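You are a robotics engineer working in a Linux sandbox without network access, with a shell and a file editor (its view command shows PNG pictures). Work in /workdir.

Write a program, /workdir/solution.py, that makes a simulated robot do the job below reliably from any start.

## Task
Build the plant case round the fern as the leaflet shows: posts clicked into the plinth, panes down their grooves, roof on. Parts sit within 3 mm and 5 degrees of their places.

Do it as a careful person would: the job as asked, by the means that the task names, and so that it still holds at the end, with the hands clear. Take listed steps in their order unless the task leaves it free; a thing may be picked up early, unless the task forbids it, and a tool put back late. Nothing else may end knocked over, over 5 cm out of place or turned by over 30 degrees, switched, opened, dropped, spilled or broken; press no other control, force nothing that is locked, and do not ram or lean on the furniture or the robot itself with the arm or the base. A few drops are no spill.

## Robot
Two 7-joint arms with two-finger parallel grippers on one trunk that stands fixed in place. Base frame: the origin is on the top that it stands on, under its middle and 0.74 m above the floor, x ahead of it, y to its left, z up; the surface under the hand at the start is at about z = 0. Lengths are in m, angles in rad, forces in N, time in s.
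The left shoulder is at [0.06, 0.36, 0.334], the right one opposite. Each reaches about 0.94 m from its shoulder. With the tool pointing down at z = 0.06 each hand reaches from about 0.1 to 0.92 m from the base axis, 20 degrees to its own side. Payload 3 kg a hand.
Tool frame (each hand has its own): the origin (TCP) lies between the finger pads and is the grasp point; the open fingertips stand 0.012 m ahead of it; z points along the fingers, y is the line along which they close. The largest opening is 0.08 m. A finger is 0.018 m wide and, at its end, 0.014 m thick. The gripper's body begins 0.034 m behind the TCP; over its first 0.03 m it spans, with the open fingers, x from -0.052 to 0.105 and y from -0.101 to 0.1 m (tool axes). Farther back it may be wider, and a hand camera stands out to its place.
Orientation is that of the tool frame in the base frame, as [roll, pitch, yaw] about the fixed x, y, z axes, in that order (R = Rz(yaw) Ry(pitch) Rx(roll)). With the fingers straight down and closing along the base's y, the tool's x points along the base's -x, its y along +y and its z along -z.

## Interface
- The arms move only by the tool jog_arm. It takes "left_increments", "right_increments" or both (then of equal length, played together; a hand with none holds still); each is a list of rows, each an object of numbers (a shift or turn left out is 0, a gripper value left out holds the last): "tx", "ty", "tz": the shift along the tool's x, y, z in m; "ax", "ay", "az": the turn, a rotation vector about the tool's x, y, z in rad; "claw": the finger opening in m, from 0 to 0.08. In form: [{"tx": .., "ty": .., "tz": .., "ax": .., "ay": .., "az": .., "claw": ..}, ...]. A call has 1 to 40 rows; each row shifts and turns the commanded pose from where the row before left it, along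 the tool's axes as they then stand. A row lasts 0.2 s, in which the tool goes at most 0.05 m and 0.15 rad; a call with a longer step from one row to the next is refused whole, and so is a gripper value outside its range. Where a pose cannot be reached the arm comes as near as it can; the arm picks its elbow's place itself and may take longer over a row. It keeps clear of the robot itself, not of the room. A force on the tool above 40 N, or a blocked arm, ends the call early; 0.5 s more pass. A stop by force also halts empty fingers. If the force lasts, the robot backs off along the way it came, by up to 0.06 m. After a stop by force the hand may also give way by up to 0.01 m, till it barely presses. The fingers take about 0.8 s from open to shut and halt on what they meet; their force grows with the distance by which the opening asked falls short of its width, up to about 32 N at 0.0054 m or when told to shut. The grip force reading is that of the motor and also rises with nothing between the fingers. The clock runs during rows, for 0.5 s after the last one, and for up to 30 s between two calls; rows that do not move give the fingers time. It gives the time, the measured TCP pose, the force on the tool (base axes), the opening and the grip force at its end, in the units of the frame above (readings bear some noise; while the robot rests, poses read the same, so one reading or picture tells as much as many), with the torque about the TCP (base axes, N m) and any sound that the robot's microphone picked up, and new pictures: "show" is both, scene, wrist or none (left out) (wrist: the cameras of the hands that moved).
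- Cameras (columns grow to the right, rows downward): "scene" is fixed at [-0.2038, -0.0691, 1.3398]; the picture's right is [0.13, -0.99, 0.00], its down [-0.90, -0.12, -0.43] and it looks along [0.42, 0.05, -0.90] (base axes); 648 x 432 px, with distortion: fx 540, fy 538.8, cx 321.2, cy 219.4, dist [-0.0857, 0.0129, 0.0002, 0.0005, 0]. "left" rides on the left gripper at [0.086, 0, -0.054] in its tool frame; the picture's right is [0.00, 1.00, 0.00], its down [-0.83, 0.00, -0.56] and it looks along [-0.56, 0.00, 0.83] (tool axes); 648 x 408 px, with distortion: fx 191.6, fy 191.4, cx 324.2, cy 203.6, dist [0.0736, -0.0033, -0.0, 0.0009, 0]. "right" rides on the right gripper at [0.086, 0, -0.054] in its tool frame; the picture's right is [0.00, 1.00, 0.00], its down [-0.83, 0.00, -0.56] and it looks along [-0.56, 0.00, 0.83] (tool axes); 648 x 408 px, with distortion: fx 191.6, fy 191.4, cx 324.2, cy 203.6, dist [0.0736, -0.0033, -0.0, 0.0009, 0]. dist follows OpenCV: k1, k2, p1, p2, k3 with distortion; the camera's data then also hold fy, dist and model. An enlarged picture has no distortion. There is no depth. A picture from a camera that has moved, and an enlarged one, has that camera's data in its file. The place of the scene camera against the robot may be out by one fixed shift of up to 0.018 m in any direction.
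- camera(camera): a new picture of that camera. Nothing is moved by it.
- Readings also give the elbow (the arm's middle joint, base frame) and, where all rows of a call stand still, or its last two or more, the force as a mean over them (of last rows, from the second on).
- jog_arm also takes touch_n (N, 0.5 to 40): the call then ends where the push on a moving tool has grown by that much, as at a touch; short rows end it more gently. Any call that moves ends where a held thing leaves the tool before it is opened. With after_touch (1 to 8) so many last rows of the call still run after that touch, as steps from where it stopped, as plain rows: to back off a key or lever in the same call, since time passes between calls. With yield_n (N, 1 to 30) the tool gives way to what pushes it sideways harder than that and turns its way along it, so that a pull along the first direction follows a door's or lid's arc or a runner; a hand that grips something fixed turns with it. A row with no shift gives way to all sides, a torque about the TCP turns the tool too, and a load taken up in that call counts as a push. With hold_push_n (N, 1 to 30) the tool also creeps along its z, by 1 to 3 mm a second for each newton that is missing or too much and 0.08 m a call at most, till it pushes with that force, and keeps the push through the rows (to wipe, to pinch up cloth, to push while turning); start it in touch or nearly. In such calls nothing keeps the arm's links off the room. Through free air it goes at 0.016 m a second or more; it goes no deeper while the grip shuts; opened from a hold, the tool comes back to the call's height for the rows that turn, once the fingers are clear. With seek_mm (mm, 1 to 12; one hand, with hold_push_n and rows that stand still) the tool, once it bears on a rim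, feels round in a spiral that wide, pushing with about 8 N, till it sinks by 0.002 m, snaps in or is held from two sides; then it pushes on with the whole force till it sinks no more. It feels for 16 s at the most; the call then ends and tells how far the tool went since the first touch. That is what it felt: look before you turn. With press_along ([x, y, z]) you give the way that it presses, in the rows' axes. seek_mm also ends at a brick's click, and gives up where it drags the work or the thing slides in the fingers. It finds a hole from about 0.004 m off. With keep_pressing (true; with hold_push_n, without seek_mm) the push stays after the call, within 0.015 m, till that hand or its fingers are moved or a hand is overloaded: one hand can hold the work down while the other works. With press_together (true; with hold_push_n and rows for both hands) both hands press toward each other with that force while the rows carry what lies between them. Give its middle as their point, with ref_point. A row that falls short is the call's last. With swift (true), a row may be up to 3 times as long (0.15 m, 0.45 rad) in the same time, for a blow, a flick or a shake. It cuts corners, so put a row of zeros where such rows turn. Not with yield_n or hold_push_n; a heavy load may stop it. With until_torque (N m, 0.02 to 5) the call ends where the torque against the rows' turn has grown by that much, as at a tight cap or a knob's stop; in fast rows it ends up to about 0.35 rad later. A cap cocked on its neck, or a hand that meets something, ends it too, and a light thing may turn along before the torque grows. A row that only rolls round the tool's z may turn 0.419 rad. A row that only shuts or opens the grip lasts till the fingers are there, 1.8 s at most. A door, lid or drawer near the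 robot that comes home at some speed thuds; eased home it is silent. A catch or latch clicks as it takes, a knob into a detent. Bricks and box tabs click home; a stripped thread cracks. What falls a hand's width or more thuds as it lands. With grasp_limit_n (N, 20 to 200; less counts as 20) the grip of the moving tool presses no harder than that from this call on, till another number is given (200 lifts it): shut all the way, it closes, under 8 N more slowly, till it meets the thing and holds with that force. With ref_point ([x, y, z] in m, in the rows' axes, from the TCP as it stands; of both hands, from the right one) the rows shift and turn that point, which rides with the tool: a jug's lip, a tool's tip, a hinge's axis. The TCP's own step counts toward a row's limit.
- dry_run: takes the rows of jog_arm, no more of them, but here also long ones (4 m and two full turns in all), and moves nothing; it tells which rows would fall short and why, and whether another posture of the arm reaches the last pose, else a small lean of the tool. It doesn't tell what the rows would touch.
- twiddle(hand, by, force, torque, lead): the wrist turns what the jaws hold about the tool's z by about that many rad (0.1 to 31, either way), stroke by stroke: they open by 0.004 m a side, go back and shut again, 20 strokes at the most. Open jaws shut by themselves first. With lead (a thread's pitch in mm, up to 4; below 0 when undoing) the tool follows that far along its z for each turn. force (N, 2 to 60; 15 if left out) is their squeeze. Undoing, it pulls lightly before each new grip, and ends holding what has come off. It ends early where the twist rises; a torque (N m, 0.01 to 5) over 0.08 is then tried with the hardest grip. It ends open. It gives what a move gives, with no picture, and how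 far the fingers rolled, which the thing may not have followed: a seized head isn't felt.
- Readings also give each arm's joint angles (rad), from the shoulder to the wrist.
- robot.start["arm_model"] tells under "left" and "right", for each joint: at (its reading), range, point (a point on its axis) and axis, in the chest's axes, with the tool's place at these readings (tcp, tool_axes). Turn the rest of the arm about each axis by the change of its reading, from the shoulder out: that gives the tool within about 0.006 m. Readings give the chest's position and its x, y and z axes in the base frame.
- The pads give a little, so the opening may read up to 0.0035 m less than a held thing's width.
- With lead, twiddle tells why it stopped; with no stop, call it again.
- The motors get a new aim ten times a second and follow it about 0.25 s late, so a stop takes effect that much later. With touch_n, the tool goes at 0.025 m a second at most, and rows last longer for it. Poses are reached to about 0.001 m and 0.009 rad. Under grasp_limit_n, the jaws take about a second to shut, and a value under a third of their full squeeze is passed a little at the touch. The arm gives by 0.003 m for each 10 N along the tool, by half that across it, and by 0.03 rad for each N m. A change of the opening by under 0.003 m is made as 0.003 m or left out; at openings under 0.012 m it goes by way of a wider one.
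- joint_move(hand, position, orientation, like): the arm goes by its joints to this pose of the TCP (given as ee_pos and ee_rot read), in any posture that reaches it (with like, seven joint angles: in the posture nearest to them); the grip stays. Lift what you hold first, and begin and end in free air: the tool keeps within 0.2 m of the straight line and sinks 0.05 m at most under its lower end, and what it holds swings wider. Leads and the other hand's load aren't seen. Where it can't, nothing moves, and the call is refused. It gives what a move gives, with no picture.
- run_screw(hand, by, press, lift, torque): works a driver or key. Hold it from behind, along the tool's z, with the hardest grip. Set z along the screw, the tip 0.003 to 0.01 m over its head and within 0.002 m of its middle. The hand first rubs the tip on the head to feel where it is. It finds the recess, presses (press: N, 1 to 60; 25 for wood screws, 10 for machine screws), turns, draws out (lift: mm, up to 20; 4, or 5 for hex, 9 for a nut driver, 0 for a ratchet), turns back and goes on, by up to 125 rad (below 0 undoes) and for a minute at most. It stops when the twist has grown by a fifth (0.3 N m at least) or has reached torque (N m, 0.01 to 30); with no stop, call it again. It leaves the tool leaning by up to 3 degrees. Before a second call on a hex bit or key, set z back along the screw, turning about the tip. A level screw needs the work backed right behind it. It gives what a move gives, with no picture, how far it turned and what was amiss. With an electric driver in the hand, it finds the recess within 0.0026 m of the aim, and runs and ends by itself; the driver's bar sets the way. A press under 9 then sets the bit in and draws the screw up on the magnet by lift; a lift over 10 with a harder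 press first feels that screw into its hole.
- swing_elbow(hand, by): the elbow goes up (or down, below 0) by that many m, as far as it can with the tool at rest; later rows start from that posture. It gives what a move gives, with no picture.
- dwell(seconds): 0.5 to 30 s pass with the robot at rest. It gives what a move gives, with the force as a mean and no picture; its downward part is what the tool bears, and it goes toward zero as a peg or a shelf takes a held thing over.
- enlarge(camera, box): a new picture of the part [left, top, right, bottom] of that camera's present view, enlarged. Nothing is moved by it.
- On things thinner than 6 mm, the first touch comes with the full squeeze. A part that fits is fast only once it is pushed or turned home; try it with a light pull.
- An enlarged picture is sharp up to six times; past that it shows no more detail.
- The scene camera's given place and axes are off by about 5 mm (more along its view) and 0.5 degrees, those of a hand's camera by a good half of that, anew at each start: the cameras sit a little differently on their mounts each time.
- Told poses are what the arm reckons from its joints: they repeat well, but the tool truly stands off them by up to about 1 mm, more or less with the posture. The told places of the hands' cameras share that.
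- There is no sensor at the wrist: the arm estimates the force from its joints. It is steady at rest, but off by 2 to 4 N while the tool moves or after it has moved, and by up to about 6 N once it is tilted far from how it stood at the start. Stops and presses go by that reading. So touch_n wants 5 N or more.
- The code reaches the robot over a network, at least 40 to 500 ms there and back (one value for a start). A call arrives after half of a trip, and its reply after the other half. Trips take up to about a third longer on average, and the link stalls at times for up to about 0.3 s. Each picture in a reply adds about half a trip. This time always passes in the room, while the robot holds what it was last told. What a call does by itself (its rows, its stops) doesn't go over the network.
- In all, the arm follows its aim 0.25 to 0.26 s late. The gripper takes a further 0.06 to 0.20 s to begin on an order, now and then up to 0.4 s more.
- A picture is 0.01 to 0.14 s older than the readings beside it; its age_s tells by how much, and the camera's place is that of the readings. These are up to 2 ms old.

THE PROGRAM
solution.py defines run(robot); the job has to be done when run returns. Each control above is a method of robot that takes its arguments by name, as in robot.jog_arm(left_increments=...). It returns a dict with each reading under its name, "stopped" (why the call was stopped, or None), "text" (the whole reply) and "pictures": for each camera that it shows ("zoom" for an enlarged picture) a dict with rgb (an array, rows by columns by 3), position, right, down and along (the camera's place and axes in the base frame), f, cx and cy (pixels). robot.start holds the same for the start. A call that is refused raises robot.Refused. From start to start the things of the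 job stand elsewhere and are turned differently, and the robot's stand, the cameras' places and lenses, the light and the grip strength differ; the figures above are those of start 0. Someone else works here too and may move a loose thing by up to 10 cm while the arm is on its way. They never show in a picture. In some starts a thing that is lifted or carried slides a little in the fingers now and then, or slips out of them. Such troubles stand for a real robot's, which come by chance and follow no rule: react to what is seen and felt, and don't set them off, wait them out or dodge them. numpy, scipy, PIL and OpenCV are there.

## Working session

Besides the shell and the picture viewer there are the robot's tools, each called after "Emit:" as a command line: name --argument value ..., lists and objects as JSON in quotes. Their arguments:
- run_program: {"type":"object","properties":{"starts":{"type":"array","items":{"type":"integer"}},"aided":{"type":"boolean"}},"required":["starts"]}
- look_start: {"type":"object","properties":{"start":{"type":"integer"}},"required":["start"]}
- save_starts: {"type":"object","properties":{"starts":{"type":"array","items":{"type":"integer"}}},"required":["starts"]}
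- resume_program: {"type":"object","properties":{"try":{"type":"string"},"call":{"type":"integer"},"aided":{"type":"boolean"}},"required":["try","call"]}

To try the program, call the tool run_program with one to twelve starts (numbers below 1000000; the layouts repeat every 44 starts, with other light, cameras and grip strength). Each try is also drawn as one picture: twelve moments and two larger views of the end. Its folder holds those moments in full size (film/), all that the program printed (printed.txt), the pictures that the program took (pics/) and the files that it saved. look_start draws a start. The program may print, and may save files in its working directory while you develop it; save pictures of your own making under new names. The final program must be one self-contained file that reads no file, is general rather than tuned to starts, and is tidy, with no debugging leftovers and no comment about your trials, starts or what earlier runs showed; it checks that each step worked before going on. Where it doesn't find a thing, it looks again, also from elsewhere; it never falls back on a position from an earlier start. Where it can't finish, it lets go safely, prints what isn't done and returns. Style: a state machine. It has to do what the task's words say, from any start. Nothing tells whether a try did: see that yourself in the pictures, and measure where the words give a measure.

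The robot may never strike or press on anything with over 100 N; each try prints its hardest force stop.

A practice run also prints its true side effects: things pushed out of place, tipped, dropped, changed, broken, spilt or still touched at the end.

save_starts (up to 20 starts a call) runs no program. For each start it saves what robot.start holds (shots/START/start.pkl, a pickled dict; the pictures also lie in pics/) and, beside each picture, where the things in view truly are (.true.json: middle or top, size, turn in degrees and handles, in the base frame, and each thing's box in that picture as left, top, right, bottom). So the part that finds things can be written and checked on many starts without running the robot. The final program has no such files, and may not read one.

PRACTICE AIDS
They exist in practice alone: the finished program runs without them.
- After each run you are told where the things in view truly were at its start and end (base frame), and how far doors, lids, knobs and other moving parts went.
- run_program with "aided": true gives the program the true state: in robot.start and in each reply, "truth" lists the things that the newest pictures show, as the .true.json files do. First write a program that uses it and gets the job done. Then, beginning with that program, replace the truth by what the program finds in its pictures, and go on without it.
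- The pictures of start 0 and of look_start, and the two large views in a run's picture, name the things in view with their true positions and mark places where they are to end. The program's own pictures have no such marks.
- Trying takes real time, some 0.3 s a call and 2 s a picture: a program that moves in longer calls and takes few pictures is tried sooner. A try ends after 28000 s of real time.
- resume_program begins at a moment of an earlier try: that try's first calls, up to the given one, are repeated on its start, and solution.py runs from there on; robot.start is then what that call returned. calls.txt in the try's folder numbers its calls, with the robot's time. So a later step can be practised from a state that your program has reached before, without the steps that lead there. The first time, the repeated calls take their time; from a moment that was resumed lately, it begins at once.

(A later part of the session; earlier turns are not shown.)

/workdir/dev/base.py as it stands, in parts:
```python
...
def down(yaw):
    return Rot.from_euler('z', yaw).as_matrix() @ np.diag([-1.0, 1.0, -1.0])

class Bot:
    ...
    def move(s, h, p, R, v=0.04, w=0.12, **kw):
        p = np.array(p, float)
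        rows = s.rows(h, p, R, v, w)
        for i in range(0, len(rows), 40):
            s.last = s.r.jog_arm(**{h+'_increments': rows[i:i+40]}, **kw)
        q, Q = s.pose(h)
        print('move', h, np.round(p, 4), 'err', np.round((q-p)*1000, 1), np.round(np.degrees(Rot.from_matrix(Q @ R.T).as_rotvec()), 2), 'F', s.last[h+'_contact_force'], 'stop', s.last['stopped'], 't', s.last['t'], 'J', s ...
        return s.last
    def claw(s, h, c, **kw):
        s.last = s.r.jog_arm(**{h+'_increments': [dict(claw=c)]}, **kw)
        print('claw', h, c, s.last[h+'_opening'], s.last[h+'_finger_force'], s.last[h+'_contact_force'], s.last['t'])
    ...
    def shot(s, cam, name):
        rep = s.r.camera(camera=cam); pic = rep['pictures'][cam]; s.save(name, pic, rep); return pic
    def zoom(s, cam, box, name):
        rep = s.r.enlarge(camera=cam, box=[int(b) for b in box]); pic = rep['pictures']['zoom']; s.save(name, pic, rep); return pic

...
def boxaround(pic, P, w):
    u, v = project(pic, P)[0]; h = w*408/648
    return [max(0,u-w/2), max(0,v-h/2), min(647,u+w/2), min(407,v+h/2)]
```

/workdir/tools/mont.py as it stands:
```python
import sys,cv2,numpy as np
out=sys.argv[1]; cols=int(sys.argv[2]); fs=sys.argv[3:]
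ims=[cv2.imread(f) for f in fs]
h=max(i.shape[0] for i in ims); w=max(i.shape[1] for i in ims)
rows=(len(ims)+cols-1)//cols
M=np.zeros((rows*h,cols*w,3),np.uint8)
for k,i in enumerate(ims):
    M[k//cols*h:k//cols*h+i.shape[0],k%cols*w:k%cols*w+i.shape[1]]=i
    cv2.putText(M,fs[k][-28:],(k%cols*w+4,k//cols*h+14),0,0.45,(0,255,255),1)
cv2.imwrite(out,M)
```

View /workdir/view/m1.png

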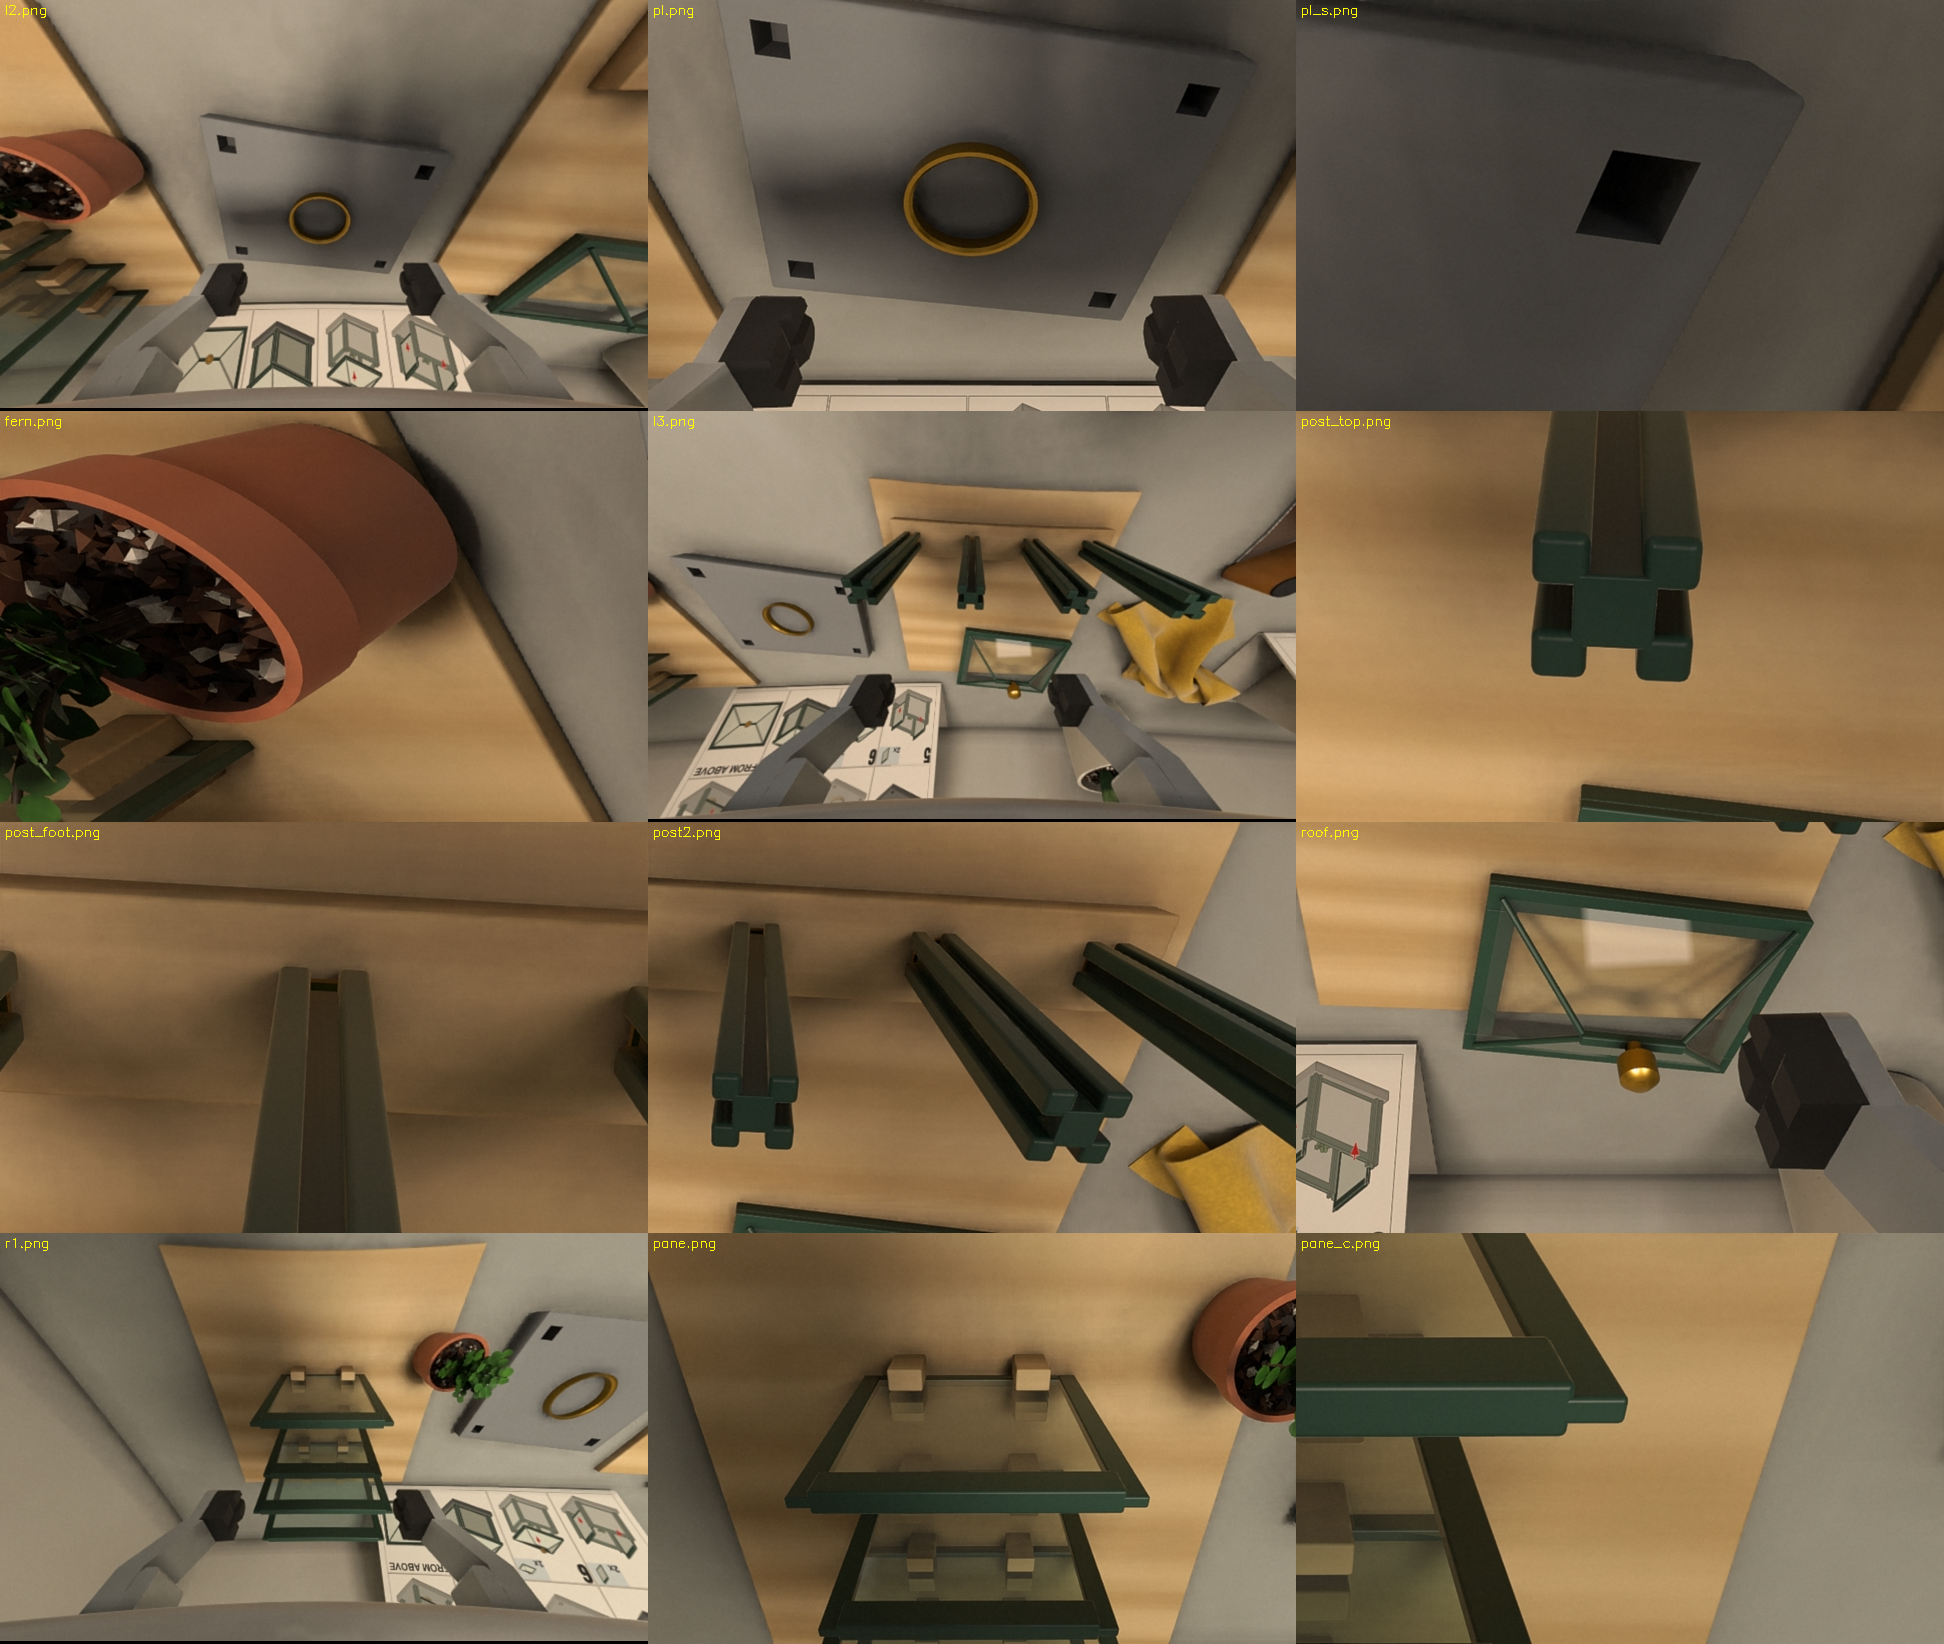

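```bash
cd /workdir; cat runs/005_start0/calls.txt | head -20
cat > /tmp/m.py <<'E'
import sys; sys.path.insert(0,'dev')
from base import *
def bp(pic,uv,z):
    uv=np.atleast_2d(uv).astype(float)
    x=(uv[:,0]-pic['cx'])/pic['f']; y=(uv[:,1]-pic['cy'])/pic.get('fy',pic['f'])
    d=x[:,None]*pic['right']+y[:,None]*pic['down']+pic['along']
    return pic['position']+d*((z-pic['position'][2])/d[:,2])[:,None]
L=lambda n: pickle.load(open('runs/005_start0/'+n+'.pkl','rb'))['pic']
np.set_printoptions(precision=4,suppress=True)
p=L('pl')
for z in (0.02,0.022,0.024):
    P=bp(p,[(122,38),(550,100),(454,299),(153,269)],z); print(z,P.mean(0),np.linalg.norm(P-np.roll(P,1,0),axis=1))
P=bp(L('pl_s'),[(317,150),(404,162),(364,244),(280,233)],0.022); print(np.linalg.norm(P-np.roll(P,1,0),axis=1))
P=bp(p,[(256,203),(390,203),(264,203),(381,203)],0.03); print(P)
P=bp(L('post_top'),[(237,121),(292,123),(351,126),(406,128),(395,271),(340,269),(289,267),(236,264),(277,166),(355,169),(352,238),(276,235)],0.162); print(P-P[[0,3,4,7]].mean(0),P[[0,3,4,7]].mean(0))
P=bp(L('pane_c'),[(330,168),(328,190),(272,190),(270,203),(277,152)],0.14); print(P)
E
python3 /tmp/m.py; python3 -c "import cv2,scipy,numpy;print(cv2.__version__,scipy.__version__,numpy.__version__)"; python3 -c "import mujoco" ; python3 -c "import numba"; python3 -c "import matplotlib"
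```

```text
1 1.9 s jog_arm
2 3.5 s jog_arm
3 3.8 s camera
4 4.3 s enlarge
5 4.7 s enlarge
6 5.2 s enlarge
7 5.7 s enlarge
8 6.2 s enlarge
9 8.5 s jog_arm
10 8.8 s camera
11 9.2 s enlarge
12 9.7 s enlarge
13 10.2 s enlarge
14 10.6 s enlarge
15 11.1 s enlarge
16 11.5 s enlarge
17 12.0 s enlarge
18 12.5 s enlarge
19 14.2 s jog_arm
20 14.5 s camera
0.02 [ 0.3551 -0.0649  0.02  ] [0.1234 0.1659 0.1228 0.1646]
0.022 [ 0.3535 -0.0648  0.022 ] [0.1219 0.1637 0.1212 0.1625]
0.024 [ 0.3519 -0.0648  0.024 ] [0.1203 0.1616 0.1196 0.1604]
[0.013  0.0128 0.013  0.0128]
[[ 0.3512 -0.0941  0.03  ]
 [ 0.3511 -0.0353  0.03  ]
 [ 0.3512 -0.0906  0.03  ]
 [ 0.3511 -0.0392  0.03  ]]
[[-0.0095 -0.0086  0.    ]
 [-0.0092 -0.0028  0.    ]
 [-0.0089  0.0035  0.    ]
 [-0.0086  0.0094  0.    ]
 [ 0.0096  0.0088  0.    ]
 [ 0.0093  0.0024  0.    ]
 [ 0.009  -0.0035  0.    ]
 [ 0.0085 -0.0096  0.    ]
 [-0.0041 -0.0045  0.    ]
 [-0.0037  0.004   0.    ]
 [ 0.0051  0.0038  0.    ]
 [ 0.0047 -0.0049  0.    ]] [0.2381 0.2092 0.162 ]
[[ 0.3177 -0.3239  0.14  ]
 [ 0.3209 -0.3235  0.14  ]
 [ 0.3209 -0.3305  0.14  ]
 [ 0.3228 -0.3304  0.14  ]
 [ 0.3154 -0.3308  0.14  ]]
4.12.0 1.16.1 2.3.5Traceback (most recent call last):
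  File "<string>", line 1, in <module>
    import numba
ModuleNotFoundError: No module named 'numba'
Traceback (most recent call last):
  File "<string>", line 1, in <module>
    import matplotlib
ModuleNotFoundError: No module named 'matplotlib'
```

```bash
cd /workdir; cat >> dev/base.py <<'E'

def tilted(yaw, tilt):
    """tilt>0: fingers point toward the tool's +x side (camera side is raised)"""
    return down(yaw) @ Rot.from_euler('y', tilt).as_matrix()

def things(rep, name):
    t = rep.get('truth') or []
    if isinstance(t, dict): t = t['things']
    return [x for x in t if x['name'] == name]

def lookat(campos, target):
    a = np.array(target, float)-campos; a /= np.linalg.norm(a)
    r = np.cross([0, 0, 1.0], a); r /= np.linalg.norm(r)
    d = np.cross(a, r)
    Rc = np.stack([r, d, a], 1)
    Ct = np.stack([[0, 1, 0], [-0.829, 0, -0.559], [-0.559, 0, 0.829]], 1)
    R = Rot.from_matrix(Rc @ Ct.T).as_matrix()
    return np.array(campos)-R @ [0.086, 0, -0.054], R
E
cat > dev/ex2.py <<'E'
def run(robot):
    b = Bot(robot)
    D = np.radians
    F = np.array([0.302,-0.24,0.06])
    b.move('right', [0.42, -0.40, 0.32], down(0))
    # left hand looks at the fern from the side
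    p, R = lookat(np.array([0.31,-0.02,0.13]), F)
    b.move('left', [0.4,0.05,0.3], R)
    b.move('left', p+[0,0,0.1], R)
    b.move('left', p, R)
    pic = b.shot('left', 'l1')
    b.zoom('left', boxaround(pic, F, 170), 'fern1')
    b.zoom('left', boxaround(pic, [0.38,-0.375,0.08], 170), 'panes1')
    b.move('left', p+[0,0.12,0.12], R)
    b.move('right', [0.302, -0.24, 0.2], down(D(0)))
    pic = b.shot('right', 'r1')
    b.zoom('right', boxaround(pic, F, 170), 'fern2')
    b.move('right', [0.302, -0.24, 0.2], down(D(90)))
    pic = b.shot('right', 'r2')
    b.zoom('right', boxaround(pic, F, 170), 'fern3')
    b.move('right', [0.302, -0.24, 0.125], down(D(90)))
    b.move('right', [0.302, -0.24, 0.05], down(D(90)), v=0.003, touch_n=5)
    print(b.last['text'])
    pic = b.shot('left', 'l2')
    b.zoom('left', boxaround(pic, F, 140), 'fern4')
    print(things(b.r.camera(camera='left'), 'potted button fern'))
    b.shot('right', 'r3')
E
cat dev/base.py dev/ex2.py > solution.py
```

```text
(no output)
```

Emit:
run_program --starts '[0]' --aided true

```text
start 0: the program ran to its end; ended at 30 s after 20 calls; force stops 0; side effects: pc plant is still touched; picture: runs/006_start0/film.png
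truly, at the start (base frame, m): slate plinth middle [0.354, -0.064, 0.015], turned -98.0 degrees; potted button fern middle [0.302, -0.24, 0.06], turned -35.0 degrees; long pane middle [0.489, -0.375, 0.075], turned -90.0 degrees; short pane middle [0.324, -0.375, 0.075], turned -90.0 degrees; short pane middle [0.379, -0.375, 0.075], turned -90.0 degrees; long pane middle [0.434, -0.375, 0.075], turned -90.0 degrees; hipped roof middle [0.471, 0.279, 0.047], turned -99.0 degrees; corner post middle [0.247, 0.35, 0.087], turned -93.0 degrees; corner post middle [0.243, 0.28, 0.087], turned -93.0 degrees; corner post middle [0.239, 0.21, 0.087], turned -93.0 degrees; corner post middle [0.235, 0.14, 0.087], turned -93.0 degrees; case leaflet middle [0.64, -0.07, 0.133], turned -90.0 degrees; potted snake plant middle [0.652, 0.485, 0.289], turned 90.0 degrees; right case parts board middle [0.37, -0.375, 0.019], turned -90.0 degrees; left case parts board middle [0.346, 0.239, 0.014], turned -93.0 degrees; yellow cloth middle [0.447, 0.548, 0.025], its own corners [[0.515, 0.613, 0.001], [0.461, 0.528, 0.001], [0.366, 0.416, 0.001], [0.409, 0.641, 0.004]], 25% lying open
truly, at the end (base frame, m): slate plinth middle [0.354, -0.064, 0.015], turned -98.0 degrees; potted button fern middle [0.302, -0.24, 0.06], turned -35.0 degrees; long pane middle [0.489, -0.375, 0.075], turned -90.0 degrees; short pane middle [0.324, -0.375, 0.075], turned -90.0 degrees; short pane middle [0.379, -0.375, 0.075], turned -90.0 degrees; long pane middle [0.434, -0.375, 0.075], turned -90.0 degrees; hipped roof middle [0.471, 0.279, 0.047], turned -99.0 degrees; corner post middle [0.247, 0.35, 0.087], turned -93.0 degrees; corner post middle [0.243, 0.28, 0.087], turned -93.0 degrees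; corner post middle [0.239, 0.21, 0.087], turned -93.0 degrees; corner post middle [0.235, 0.14, 0.087], turned -93.0 degrees; right case parts board middle [0.37, -0.375, 0.019], turned -90.0 degrees; left case parts board middle [0.346, 0.239, 0.014], turned -93.0 degrees; case leaflet middle [0.64, -0.07, 0.133], turned -90.0 degrees
.07  0.15] F [3.1, -2.0, 2.8] stop None t 6.6 J [0.698, -0.337, -0.066, 2.627, 0.937, 0.661, -1.681]
move left [ 0.3063 -0.1209  0.241 ] err [-0.5  0.5 -0.3] [0.05 0.25 0.06] F [1.1, -2.8, 4.1] stop None t 8.9 J [0.949, -0.003, 0.19, 2.449, 1.295, 0.297, -1.656]
move left [ 0.3063 -0.1209  0.141 ] err [ 0.6 -0.3 -0.3] [-0.03 -0.3   0.04] F [0.3, -0.9, 2.2] stop None t 10.3 J [0.939, 0.26, 0.211, 2.335, 1.808, 0.239, -2.222]
move left [ 0.3063 -0.0009  0.261 ] err [0.5 0.2 0.3] [-0.02  0.07  0.09] F [0.1, -0.5, 1.2] stop None t 13.7 J [0.81, -0.353, 0.15, 2.752, 1.229, 0.463, -1.702]
move right [ 0.302 -0.24   0.2  ] err [-0.4 -0.8 -0.3] [-0.09 -0.11 -0.02] F [-0.8, -0.6, -0.7] stop None t 16.4 J [-0.208, -0.937, 0.874, 3.033, 0.817, 1.007, -0.108]
move right [ 0.302 -0.24   0.2  ] err [-0.1 -0.1 -0.1] [-0.11  0.09 -0.01] F [-0.1, 0.5, -0.1] stop None t 21.6 J [-0.202, -0.927, 0.867, 3.032, 0.81, 1.002, -1.674]
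move right [ 0.302 -0.24   0.125] err [-0.6  0.3  0.2] [-0.11  0.21 -0.01] F [0.4, 1.1, -0.9] stop None t 23.8 J [-0.475, -0.836, 1.342, 3.023, 1.237, 0.871, -1.89]
move right [ 0.302 -0.24   0.05 ] err [ 0.   0.5 26.1] [-0.   -0.32 -0.07] F [0.2, 0.9, 1.1] stop stopped in row 19 (right hand): the force on the tool changed by as much as was asked; the commanded pose now lies on the row's line, as far along as the tool got t 28.4 J [-0.731, -0.682, 1.665, 2.972, 1.461, 0.679, -2.035]
t: 28.4
left_ee_pos: [0.3068, -0.0006, 0.2613]
left_ee_rot: [-3.14, 0.672, 1.537]
left_contact_force: [0.5, -0.1, 1.6]
left_moment: [0.5, 0.01, 0.19]
left_opening: 0.0799
left_finger_force: 0.0
left_joint angles: [0.808, -0.353, 0.15, 2.752, 1.229, 0.463, -1.703]
left_elbow: [0.0281, 0.3751, 0.659]
right_ee_pos: [0.302, -0.2395, 0.0761]
right_ee_rot: [-3.136, 0.0, -1.572]
right_contact_force: [0.2, 0.9, 1.1]
right_moment: [-0.17, 0.16, 0.17]
right_opening: 0.0799
right_finger_force: 0.0
right_joint angles: [-0.731, -0.682, 1.665, 2.972, 1.461, 0.679, -2.035]
right_elbow: [-0.038, -0.1621, 0.5741]
right joints allow a turn about the tool's z of: [4.014, -1.745]
chest position: [-0.0001, 0.0001, 0.3339]
chest axes: [[1.0, 0.0, 0.0], [0.0, 1.0, 0.0], [0.0, 0.0, 1.0]]
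stopped in row 19 (right hand): the force on the tool changed by as much as was asked; the commanded pose now lies on the row's line, as far along as the tool got
[{'name': 'potted button fern', 'centre': [0.302, -0.24, 0.06], 'size': [0.055, 0.055, 0.101], 'yaw': -35.0, 'tilt': 0, 'foot_top_z': [0.009, 0.11]}]
```

```bash
cd /workdir; cd $(ls -d runs/* | tail -1); pwd; python3 ../../tools/mont.py ../../view/m1.png 3 fern1.png panes1.png fern2.png fern3.png fern4.png r3.png
```

```text
/workdir/runs/006_start0
```

View /workdir/view/m1.png

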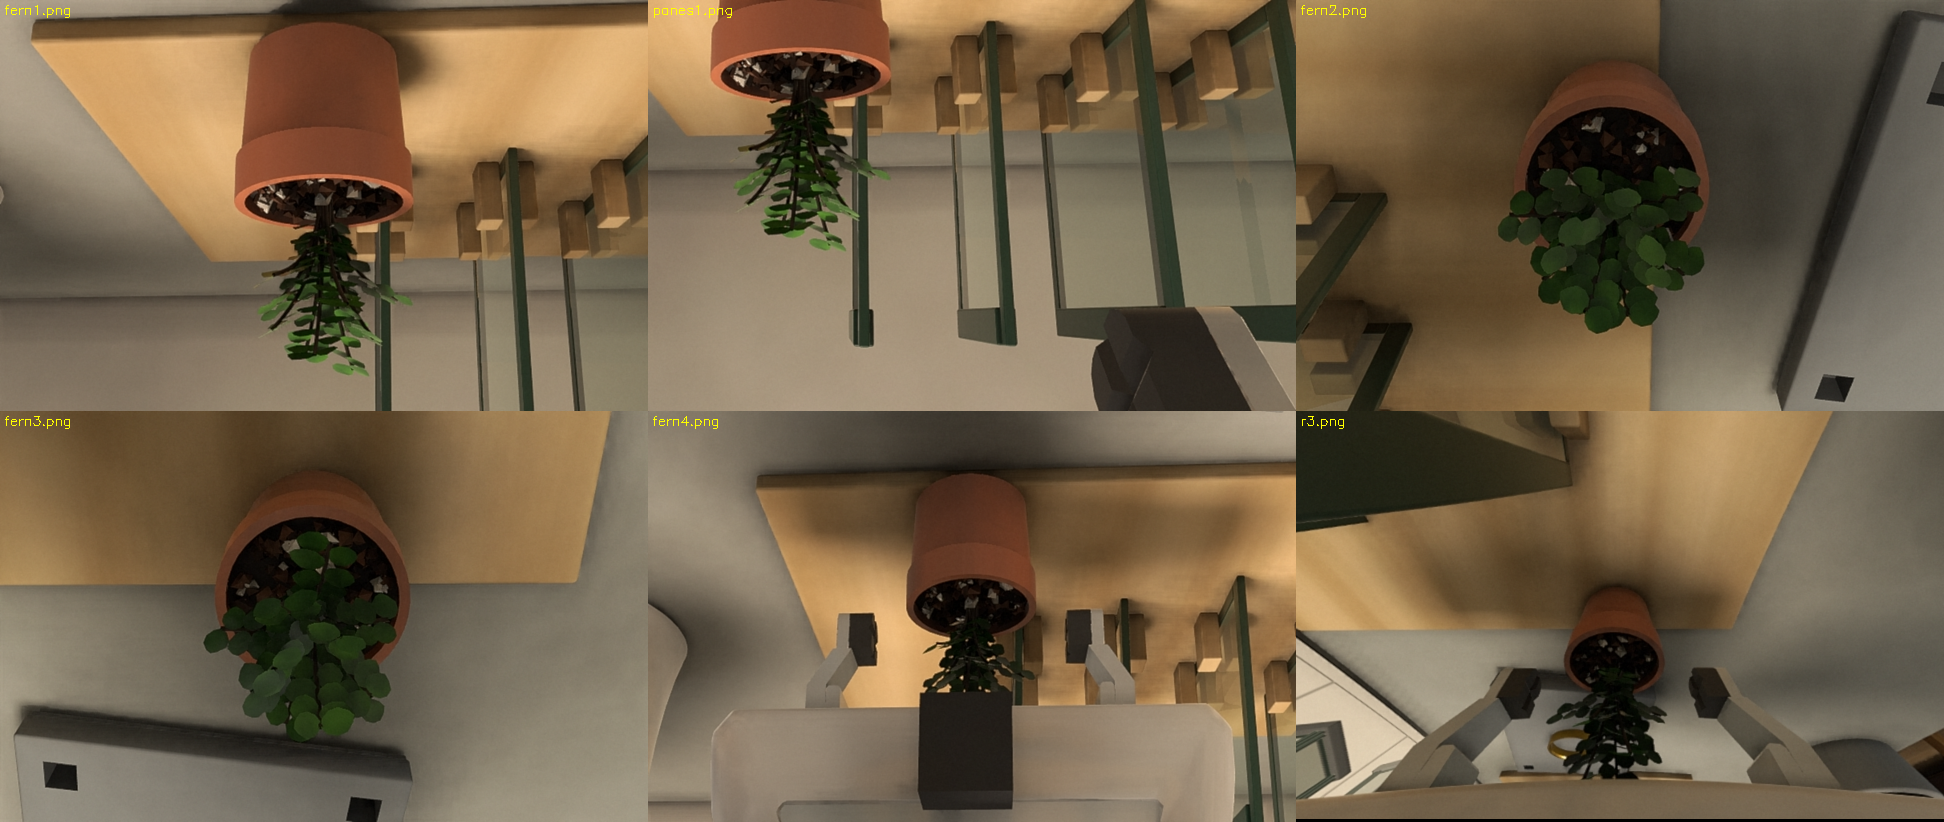

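```bash
cd /workdir; cat > dev/ex3.py <<'E'
def run(robot):
    b = Bot(robot)
    D = np.radians
    F = np.array([0.302,-0.24,0.06])
    b.move('right', [0.40, -0.2, 0.3], down(0))
    p, R = lookat(np.array([0.40,0.05,0.36]), [0.40,-0.2,0.36])
    b.move('left', [0.45,0.2,0.36], down(D(-90)))
    b.move('left', p, R)
    pic = b.shot('left', 'l1')
    b.zoom('left', boxaround(pic, [0.40,-0.2,0.38], 300), 'hand_side')
    b.move('right', [0.40, -0.2, 0.3], down(D(90)))
    b.zoom('left', boxaround(pic, [0.40,-0.2,0.38], 300), 'hand_front')
    b.move('left', [0.45,0.2,0.36], down(D(-90)))
    b.move('right', [0.302, -0.24, 0.2], down(D(90)))
    for dz in [0.010,0.007,0.003,-0.002,-0.008,-0.016,-0.028]:
        b.move('right', [0.302, -0.24, 0.11+dz], down(D(90)))
        b.claw('right', 0.0, grasp_limit_n=20)
        b.claw('right', 0.07)
    print(things(b.r.camera(camera='right'), 'potted button fern'))
    b.move('right', [0.302, -0.24, 0.25], down(D(90)))
    b.move('right', [0.42, -0.40, 0.32], down(0))
    b.move('left', [0.40,0.2,0.3], down(0))
    # post
    Y = D(-3)
    R = tilted(Y, D(30))
    print(R)
    b.claw('left', 0.04)
    b.move('left', [0.247,0.35,0.22], R)
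    b.shot('left', 'l2')
    b.move('left', [0.247,0.35,0.147], R, v=0.02)
    b.shot('left', 'l3')
    b.claw('left', 0.0, grasp_limit_n=200)
    b.move('left', [0.247,0.35,0.152], R, v=0.002)
    b.move('left', [0.247,0.35,0.18], R, v=0.01)
    b.move('left', [0.27,0.35,0.33], R)
    pic = b.shot('left', 'l4')
    print(things(b.r.camera(camera='left'), 'corner post'))
    PY = D(-8.3)
    c = np.array([0.3535,-0.064,0])
    s = c + Rot.from_euler('z', PY).apply([0.06,0.08,0])
    R = tilted(PY, D(30))
    b.move('left', s+[0,0,0.33], R)
    b.move('left', s+[0,0,0.024+0.135+0.01], R)
    pic = b.shot('left', 'l5')
    b.zoom('left', boxaround(pic, s+[0,0,0.03], 108), 'peg')
    print(things(b.r.camera(camera='left'), 'corner post'))
    b.move('left', s+[0,0,0.024+0.12-0.003], R, v=0.002, touch_n=6)
    print(b.last['text'][-600:])
    b.zoom('left', boxaround(pic, s+[0,0,0.03], 108), 'peg2')
    print(things(b.r.camera(camera='left'), 'corner post'))
    b.last = robot.jog_arm(left_increments=[{}]*5, hold_push_n=20, seek_mm=4, press_along=[float(x) for x in R.T@[0,0,-1.0]])
    print(b.last['text'])
    print(things(b.r.camera(camera='left'), 'corner post'))
    b.zoom('left', boxaround(pic, s+[0,0,0.03], 108), 'peg3')
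    b.claw('left', 0.04)
    b.move('left', s+[0,0,0.25], R)
    print(things(b.r.camera(camera='left'), 'corner post'))
E
cat dev/base.py dev/ex3.py > solution.py; python3 -c "
import sys; sys.path.insert(0,'dev')
from base import *
print(tilted(0,np.radians(30)))"
```

```text
[[-0.8660254  0.        -0.5      ]
 [ 0.         1.         0.       ]
 [ 0.5        0.        -0.8660254]]
```

Emit:
run_program --starts '[0]' --aided true

```text
start 0: the program ran to its end; ended at 115 s after 59 calls; force stops 0; side effects: pressed on window wall with the arm or base; picture: runs/007_start0/film.png
truly, at the start (base frame, m): slate plinth middle [0.354, -0.064, 0.015], turned -98.0 degrees; potted button fern middle [0.302, -0.24, 0.06], turned -35.0 degrees; long pane middle [0.489, -0.375, 0.075], turned -90.0 degrees; short pane middle [0.324, -0.375, 0.075], turned -90.0 degrees; short pane middle [0.379, -0.375, 0.075], turned -90.0 degrees; long pane middle [0.434, -0.375, 0.075], turned -90.0 degrees; hipped roof middle [0.471, 0.279, 0.047], turned -99.0 degrees; corner post middle [0.247, 0.35, 0.087], turned -93.0 degrees; corner post middle [0.243, 0.28, 0.087], turned -93.0 degrees; corner post middle [0.239, 0.21, 0.087], turned -93.0 degrees; corner post middle [0.235, 0.14, 0.087], turned -93.0 degrees; case leaflet middle [0.64, -0.07, 0.133], turned -90.0 degrees; potted snake plant middle [0.652, 0.485, 0.289], turned 90.0 degrees; right case parts board middle [0.37, -0.375, 0.019], turned -90.0 degrees; left case parts board middle [0.346, 0.239, 0.014], turned -93.0 degrees; yellow cloth middle [0.447, 0.548, 0.025], its own corners [[0.515, 0.613, 0.001], [0.461, 0.528, 0.001], [0.366, 0.416, 0.001], [0.409, 0.641, 0.004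]], 25% lying open
truly, at the end (base frame, m): slate plinth middle [0.354, -0.064, 0.015], turned -98.0 degrees; potted button fern middle [0.302, -0.24, 0.06], turned -35.0 degrees; long pane middle [0.489, -0.375, 0.075], turned -90.0 degrees; short pane middle [0.324, -0.375, 0.075], turned -90.0 degrees; short pane middle [0.379, -0.375, 0.075], turned -90.0 degrees; long pane middle [0.434, -0.375, 0.075], turned -90.0 degrees; hipped roof middle [0.471, 0.279, 0.047], turned -99.0 degrees; corner post middle [0.426, 0.006, 0.083], turned -98.0 degrees; corner post middle [0.243, 0.28, 0.087], turned -93.0 degrees; corner post middle [0.239, 0.21, 0.087], turned -93.0 degrees; corner post middle [0.235, 0.14, 0.087], turned -93.0 degrees; right case parts board middle [0.37, -0.375, 0.019], turned -90.0 degrees; case leaflet middle [0.64, -0.07, 0.133], turned -90.0 degrees; left case parts board middle [0.346, 0.239, 0.014], turned -93.0 degrees
': [0.012, 0.162]}, {'name': 'corner post', 'centre': [0.235, 0.14, 0.087], 'size': [0.018, 0.018, 0.15], 'yaw': -93.0, 'tilt': 0, 'foot_top_z': [0.012, 0.162]}]
t: 110.6
left_ee_pos: [0.4254, 0.0051, 0.1423]
left_ee_rot: [3.138, -0.529, 3.003]
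left_contact_force: [-1.4, 0.5, 9.2]
left_mean force: [1.24, -1.44, 7.96]
left_moment: [0.37, 0.11, 0.27]
left_opening: 0.0181
left_finger_force: 32.2
left_joint angles: [0.304, 0.438, 0.401, 2.005, 0.115, 1.187, 0.503]
left_elbow: [0.2441, 0.2688, 0.5878]
right_ee_pos: [0.304, -0.2376, 0.1961]
right_ee_rot: [-3.14, 0.0, -1.604]
right_contact_force: [-0.7, 1.1, -1.4]
right_mean force: [-0.65, 1.01, -1.34]
right_moment: [0.0, -0.17, 0.05]
right_opening: 0.0703
right_finger_force: 0.0
right_joint angles: [1.171, -0.934, -0.922, 3.023, -0.859, 1.009, -0.476]
right_elbow: [0.033, -0.592, 0.562]
left joints allow a turn about the tool's z of: [4.887, -1.745]
the left tool went since the first touch: [0.0003, -0.0004, -0.0009]
chest position: [-0.0, -0.0, 0.3339]
chest axes: [[1.0, 0.0, 0.0001], [0.0, 1.0, 0.0], [-0.0001, 0.0, 1.0]]
hardest press of base, trunk or arm so far: 396 N
stops so far: 4
[{'name': 'corner post', 'centre': [0.426, 0.005, 0.083], 'size': [0.018, 0.018, 0.15], 'yaw': -98.0, 'tilt': 0, 'foot_top_z': [0.008, 0.158]}, {'name': 'corner post', 'centre': [0.243, 0.28, 0.087], 'size': [0.018, 0.018, 0.15], 'yaw': -93.0, 'tilt': 0, 'foot_top_z': [0.012, 0.162]}, {'name': 'corner post', 'centre': [0.239, 0.21, 0.087], 'size': [0.018, 0.018, 0.15], 'yaw': -93.0, 'tilt': 0, 'foot_top_z': [0.012, 0.162]}, {'name': 'corner post', 'centre': [0.235, 0.14, 0.087], 'size': [0.018, 0.018, 0.15], 'yaw': -93.0, 'tilt': 0, 'foot_top_z': [0.012, 0.162]}]
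claw left 0.04 0.04 0.0 [0.1, -1.1, 0.1] 113.3
move left [0.4244 0.0065 0.25  ] err [-0.7  0.4 -2. ] [-0.22 -0.29 -0.17] F [0.5, -0.9, 0.6] stop None t 114.8 J [0.276, 0.255, 0.426, 1.958, 0.169, 1.398, 0.497]
[{'name': 'corner post', 'centre': [0.426, 0.006, 0.083], 'size': [0.018, 0.018, 0.15], 'yaw': -98.0, 'tilt': 0, 'foot_top_z': [0.008, 0.158]}, {'name': 'corner post', 'centre': [0.243, 0.28, 0.087], 'size': [0.018, 0.018, 0.15], 'yaw': -93.0, 'tilt': 0, 'foot_top_z': [0.012, 0.162]}, {'name': 'corner post', 'centre': [0.239, 0.21, 0.087], 'size': [0.018, 0.018, 0.15], 'yaw': -93.0, 'tilt': 0, 'foot_top_z': [0.012, 0.162]}, {'name': 'corner post', 'centre': [0.235, 0.14, 0.087], 'size': [0.018, 0.018, 0.15], 'yaw': -93.0, 'tilt': 0, 'foot_top_z': [0.012, 0.162]}]
```

```bash
cd /workdir; cd $(ls -d runs/* | tail -1); pwd; grep -v -E "^(right_|chest|left_el|left_joint|left_open|left_fing)" printed.txt | cut -c1-330 | sed -e "s/'name': 'corner post', //g" -e "s/'size': \[0.018, 0.018, 0.15\], //g"; python3 ../../tools/mont.py ../../view/m1.png 3 hand_side.png hand_front.png l3.png peg.png peg2.png peg3.png
```

```text
/workdir/runs/007_start0
move right [ 0.4 -0.2  0.3] err [-0.3  0.1 -0.2] [ 0.03 -0.11 -0.02] F [0.2, 1.2, 0.1] stop None t 1.7 J [0.284, -0.501, 0.152, 2.655, 0.087, 0.984, 0.37]
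move left [0.45 0.2  0.36] err [ 0.4 -0.5 -0.1] [-0.11 -0.09 -0.22] F [1.9, -2.3, -0.9] stop None t 5.2 J [0.326, -0.405, 0.058, 2.419, 0.026, 1.126, -1.208]
move left [ 0.4    -0.0429  0.4011] err [ 0.9  0.3 -0.3] [0.09 0.05 0.22] F [1.7, -2.0, 4.2] stop None t 8.0 J [0.801, -0.321, -0.04, 2.443, 1.271, 0.665, -1.733]
move right [ 0.4 -0.2  0.3] err [-0.7  0.1  0.5] [-0.    0.09  0.27] F [-0.2, 0.1, -0.2] stop None t 12.5 J [0.567, -0.499, -0.122, 2.653, -0.07, 0.988, -1.079]
move left [0.45 0.2  0.36] err [ 0.4 -0.1  0.2] [-0.23 -0.09  0.07] F [1.4, 0.1, 1.3] stop None t 15.7 J [0.34, -0.407, 0.042, 2.419, 0.021, 1.126, -1.197]
move right [ 0.302 -0.24   0.2  ] err [ 0.2  0.  -1. ] [ 0.11 -0.09 -0.01] F [-0.2, 0.6, 0.3] stop None t 17.8 J [1.141, -0.942, -0.894, 3.032, -0.838, 1.012, -0.532]
move right [ 0.302 -0.24   0.12 ] err [ 0.1 -0.4 51.8] [ 0.11  0.21 -0.01] F [-0.9, 1.3, -0.2] stop stopped in row 2 (right hand): the arm was blocked (forearm on something outside); the commanded pose is now the measured one t 19.1 J [1.243, -0.935, -1.077, 3.033, -1.007, 0.99, -0.443]
claw right 0.0 0.0006 0.1 [-0.8, 1.3, -0.3] 22.7
claw right 0.07 0.0699 0.0 [-0.8, 1.2, -0.4] 24.3
move right [ 0.302 -0.24   0.117] err [-0.7 11.5 51.8] [-0.11  0.38 -0.3 ] F [0.6, 0.0, -0.7] stop stopped in row 2 (right hand): the arm was blocked (forearm on something outside); the commanded pose is now the measured one t 26.5 J [1.306, -0.901, -1.093, 3.019, -1.005, 0.965, -0.396]
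claw right 0.0 0.0 22.7 [0.6, 0.1, -0.7] 29.7
claw right 0.07 0.0697 0.0 [0.6, -0.1, -0.6] 31.5
move right [ 0.302 -0.24   0.113] err [-1.1  8.8 42.9] [ 0.    0.38 -0.3 ] F [0.2, 0.6, -0.4] stop None t 32.5 J [1.297, -0.834, -1.121, 3.03, -1.026, 0.89, -0.403]
claw right 0.0 0.0 25.5 [0.3, 0.5, -0.3] 35.9
claw right 0.07 0.0696 0.1 [0.8, 1.0, -0.7] 37.7
move right [ 0.302 -0.24   0.108] err [-0.3  8.9 48.1] [ 0.    0.38 -0.41] F [0.8, 1.1, -0.7] stop None t 38.7 J [1.299, -0.831, -1.121, 3.028, -1.025, 0.888, -0.405]
claw right 0.0 0.0 24.7 [0.7, 1.0, -0.7] 42.1
claw right 0.07 0.0697 0.1 [0.8, 1.0, -0.7] 43.9
move right [ 0.302 -0.24   0.102] err [-0.3  8.9 53.9] [ 0.    0.38 -0.41] F [0.7, 0.9, -0.7] stop None t 44.9 J [1.299, -0.831, -1.121, 3.028, -1.025, 0.887, -0.405]
claw right 0.0 0.0 10.6 [0.9, 0.8, -0.6] 48.1
claw right 0.07 0.0693 0.0 [0.7, 0.8, -0.6] 49.9
move right [ 0.302 -0.24   0.094] err [-0.5  9.  62.2] [ 0.    0.49 -0.41] F [0.8, 0.8, -0.7] stop None t 50.9 J [1.297, -0.831, -1.119, 3.028, -1.023, 0.89, -0.405]
claw right 0.0 0.0 25.0 [0.8, 0.8, -0.4] 54.1
claw right 0.07 0.0696 0.1 [0.8, 0.9, -0.6] 55.7
move right [ 0.302 -0.24   0.082] err [-0.5  9.  73.9] [ 0.    0.49 -0.41] F [0.9, 0.8, -0.7] stop None t 56.7 J [1.297, -0.831, -1.119, 3.028, -1.023, 0.888, -0.405]
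claw right 0.0 0.0 24.7 [0.9, 0.8, -0.6] 60.1
claw right 0.07 0.0703 0.1 [0.8, 0.7, -1.0] 61.7
[{'name': 'potted button fern', 'centre': [0.302, -0.24, 0.06], 'size': [0.055, 0.055, 0.101], 'yaw': -35.0, 'tilt': 0, 'foot_top_z': [0.009, 0.11]}]
move right [ 0.302 -0.24   0.25 ] err [ -0.2   5.7 -57.3] [ 0.11 -0.09  0.22] F [0.5, 1.4, -1.2] stop stopped in row 3 (right hand): the arm was blocked (forearm on something outside); the commanded pose is now the measured one t 64.3 J [1.227, -0.967, -0.977, 3.021, -0.915, 1.035, -0.463]
move right [ 0.42 -0.4   0.32] err [-115.9  162.3 -123.9] [-7.00e-02 -7.00e-02  8.81e+01] F [-0.6, 0.9, -1.4] stop stopped in row 2 (right hand): the arm was blocked; the commanded pose is now the measured one t 66.3 J [1.173, -0.934, -0.922, 3.023, -0.86, 1.009, -0.476]
move left [0.4 0.2 0.3] err [-0.4  0.  -0.5] [ 0.32 -0.17  0.32] F [1.7, 0.4, 2.3] stop None t 69.9 J [0.106, -0.522, 0.326, 2.653, 0.185, 0.995, 0.295]
[[-0.86483855  0.05233596 -0.49931477]
 [ 0.04532427  0.99862953  0.02616798]
 [ 0.5         0.         -0.8660254 ]]
claw left 0.04 0.04 0.0 [1.7, 0.3, 2.2] 71.3
move left [0.247 0.35  0.22 ] err [-0.3 -0.4  0.2] [-0.37  0.04 -0.08] F [0.9, -3.9, 2.9] stop None t 73.3 J [-0.007, -0.663, 0.066, 2.951, 0.037, 1.377, -0.038]
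move left [0.247 0.35  0.147] err [ 0.1  0.5 -0.1] [-0.26  0.27 -0.02] F [0.7, -2.6, 1.1] stop None t 75.4 J [-0.012, -0.421, 0.075, 3.018, 0.035, 1.072, -0.033]
claw left 0.0 0.0181 32.0 [0.4, -2.6, 1.0] 77.2
move left [0.247 0.35  0.152] err [-0.4 -0.1 -0.1] [ 0.17 -0.1  -0.12] F [0.6, -2.0, 0.4] stop None t 78.6 J [-0.01, -0.447, 0.079, 3.021, 0.033, 1.089, -0.026]
move left [0.247 0.35  0.18 ] err [0.1 0.3 0.5] [-0.43 -0.07 -0.05] F [1.1, -0.9, 0.9] stop None t 80.0 J [-0.009, -0.548, 0.066, 2.997, 0.037, 1.215, -0.038]
move left [0.27 0.35 0.33] err [ 0.3 -0.2 -0.8] [0.09 0.19 0.46] F [1.0, -1.5, 0.0] stop None t 81.6 J [-0.012, -0.724, 0.052, 2.693, 0.021, 1.7, -0.03]
[{'centre': [0.271, 0.35, 0.269], 'yaw': -92.0, 'tilt': 0, 'foot_top_z': [0.194, 0.344]}, {'centre': [0.243, 0.28, 0.087], 'yaw': -93.0, 'tilt': 0, 'foot_top_z': [0.012, 0.162]}, {'centre': [0.239, 0.2
move left [0.4244 0.0065 0.33  ] err [-0.8 -0.9 -0.5] [-0.03  0.03 -0.08] F [1.0, -2.4, 0.1] stop None t 85.5 J [0.253, 0.176, 0.445, 1.841, 0.194, 1.59, 0.522]
move left [0.4244 0.0065 0.169 ] err [0.4 0.7 0.3] [ 0.13 -0.34 -0.14] F [0.5, -1.6, 2.2] stop None t 87.3 J [0.29, 0.38, 0.417, 2.011, 0.122, 1.23, 0.499]
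[{'centre': [0.426, 0.007, 0.11], 'yaw': -98.0, 'tilt': 0, 'foot_top_z': [0.035, 0.185]}, {'centre': [0.243, 0.28, 0.087], 'yaw': -93.0, 'tilt': 0, 'foot_top_z': [0.012, 0.162]}, {'centre': [0.239, 0.2
move left [0.4244 0.0065 0.141 ] err [ 0.3 -0.7  2.4] [ 0.12  0.29 -0.14] F [1.8, -1.4, 4.6] stop None t 92.5 J [0.298, 0.435, 0.408, 2.009, 0.112, 1.189, 0.497]
408, 2.009, 0.112, 1.189, 0.497]
left joints allow a turn about the tool's z of: [4.887, -1.745]
hardest press of base, trunk or arm so far: 396 N
stops so far: 4
[{'centre': [0.425, 0.006, 0.083], 'yaw': -98.0, 'tilt': 0, 'foot_top_z': [0.008, 0.158]}, {'centre': [0.243, 0.28, 0.087], 'yaw': -93.0, 'tilt': 0, 'foot_top_z': [0.012, 0.162]}, {'centre': [0.239, 0.
t: 110.6
left_ee_pos: [0.4254, 0.0051, 0.1423]
left_ee_rot: [3.138, -0.529, 3.003]
left_contact_force: [-1.4, 0.5, 9.2]
left_mean force: [1.24, -1.44, 7.96]
left_moment: [0.37, 0.11, 0.27]
left joints allow a turn about the tool's z of: [4.887, -1.745]
the left tool went since the first touch: [0.0003, -0.0004, -0.0009]
hardest press of base, trunk or arm so far: 396 N
stops so far: 4
[{'centre': [0.426, 0.005, 0.083], 'yaw': -98.0, 'tilt': 0, 'foot_top_z': [0.008, 0.158]}, {'centre': [0.243, 0.28, 0.087], 'yaw': -93.0, 'tilt': 0, 'foot_top_z': [0.012, 0.162]}, {'centre': [0.239, 0.
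claw left 0.04 0.04 0.0 [0.1, -1.1, 0.1] 113.3
move left [0.4244 0.0065 0.25  ] err [-0.7  0.4 -2. ] [-0.22 -0.29 -0.17] F [0.5, -0.9, 0.6] stop None t 114.8 J [0.276, 0.255, 0.426, 1.958, 0.169, 1.398, 0.497]
[{'centre': [0.426, 0.006, 0.083], 'yaw': -98.0, 'tilt': 0, 'foot_top_z': [0.008, 0.158]}, {'centre': [0.243, 0.28, 0.087], 'yaw': -93.0, 'tilt': 0, 'foot_top_z': [0.012, 0.162]}, {'centre': [0.239, 0.
```

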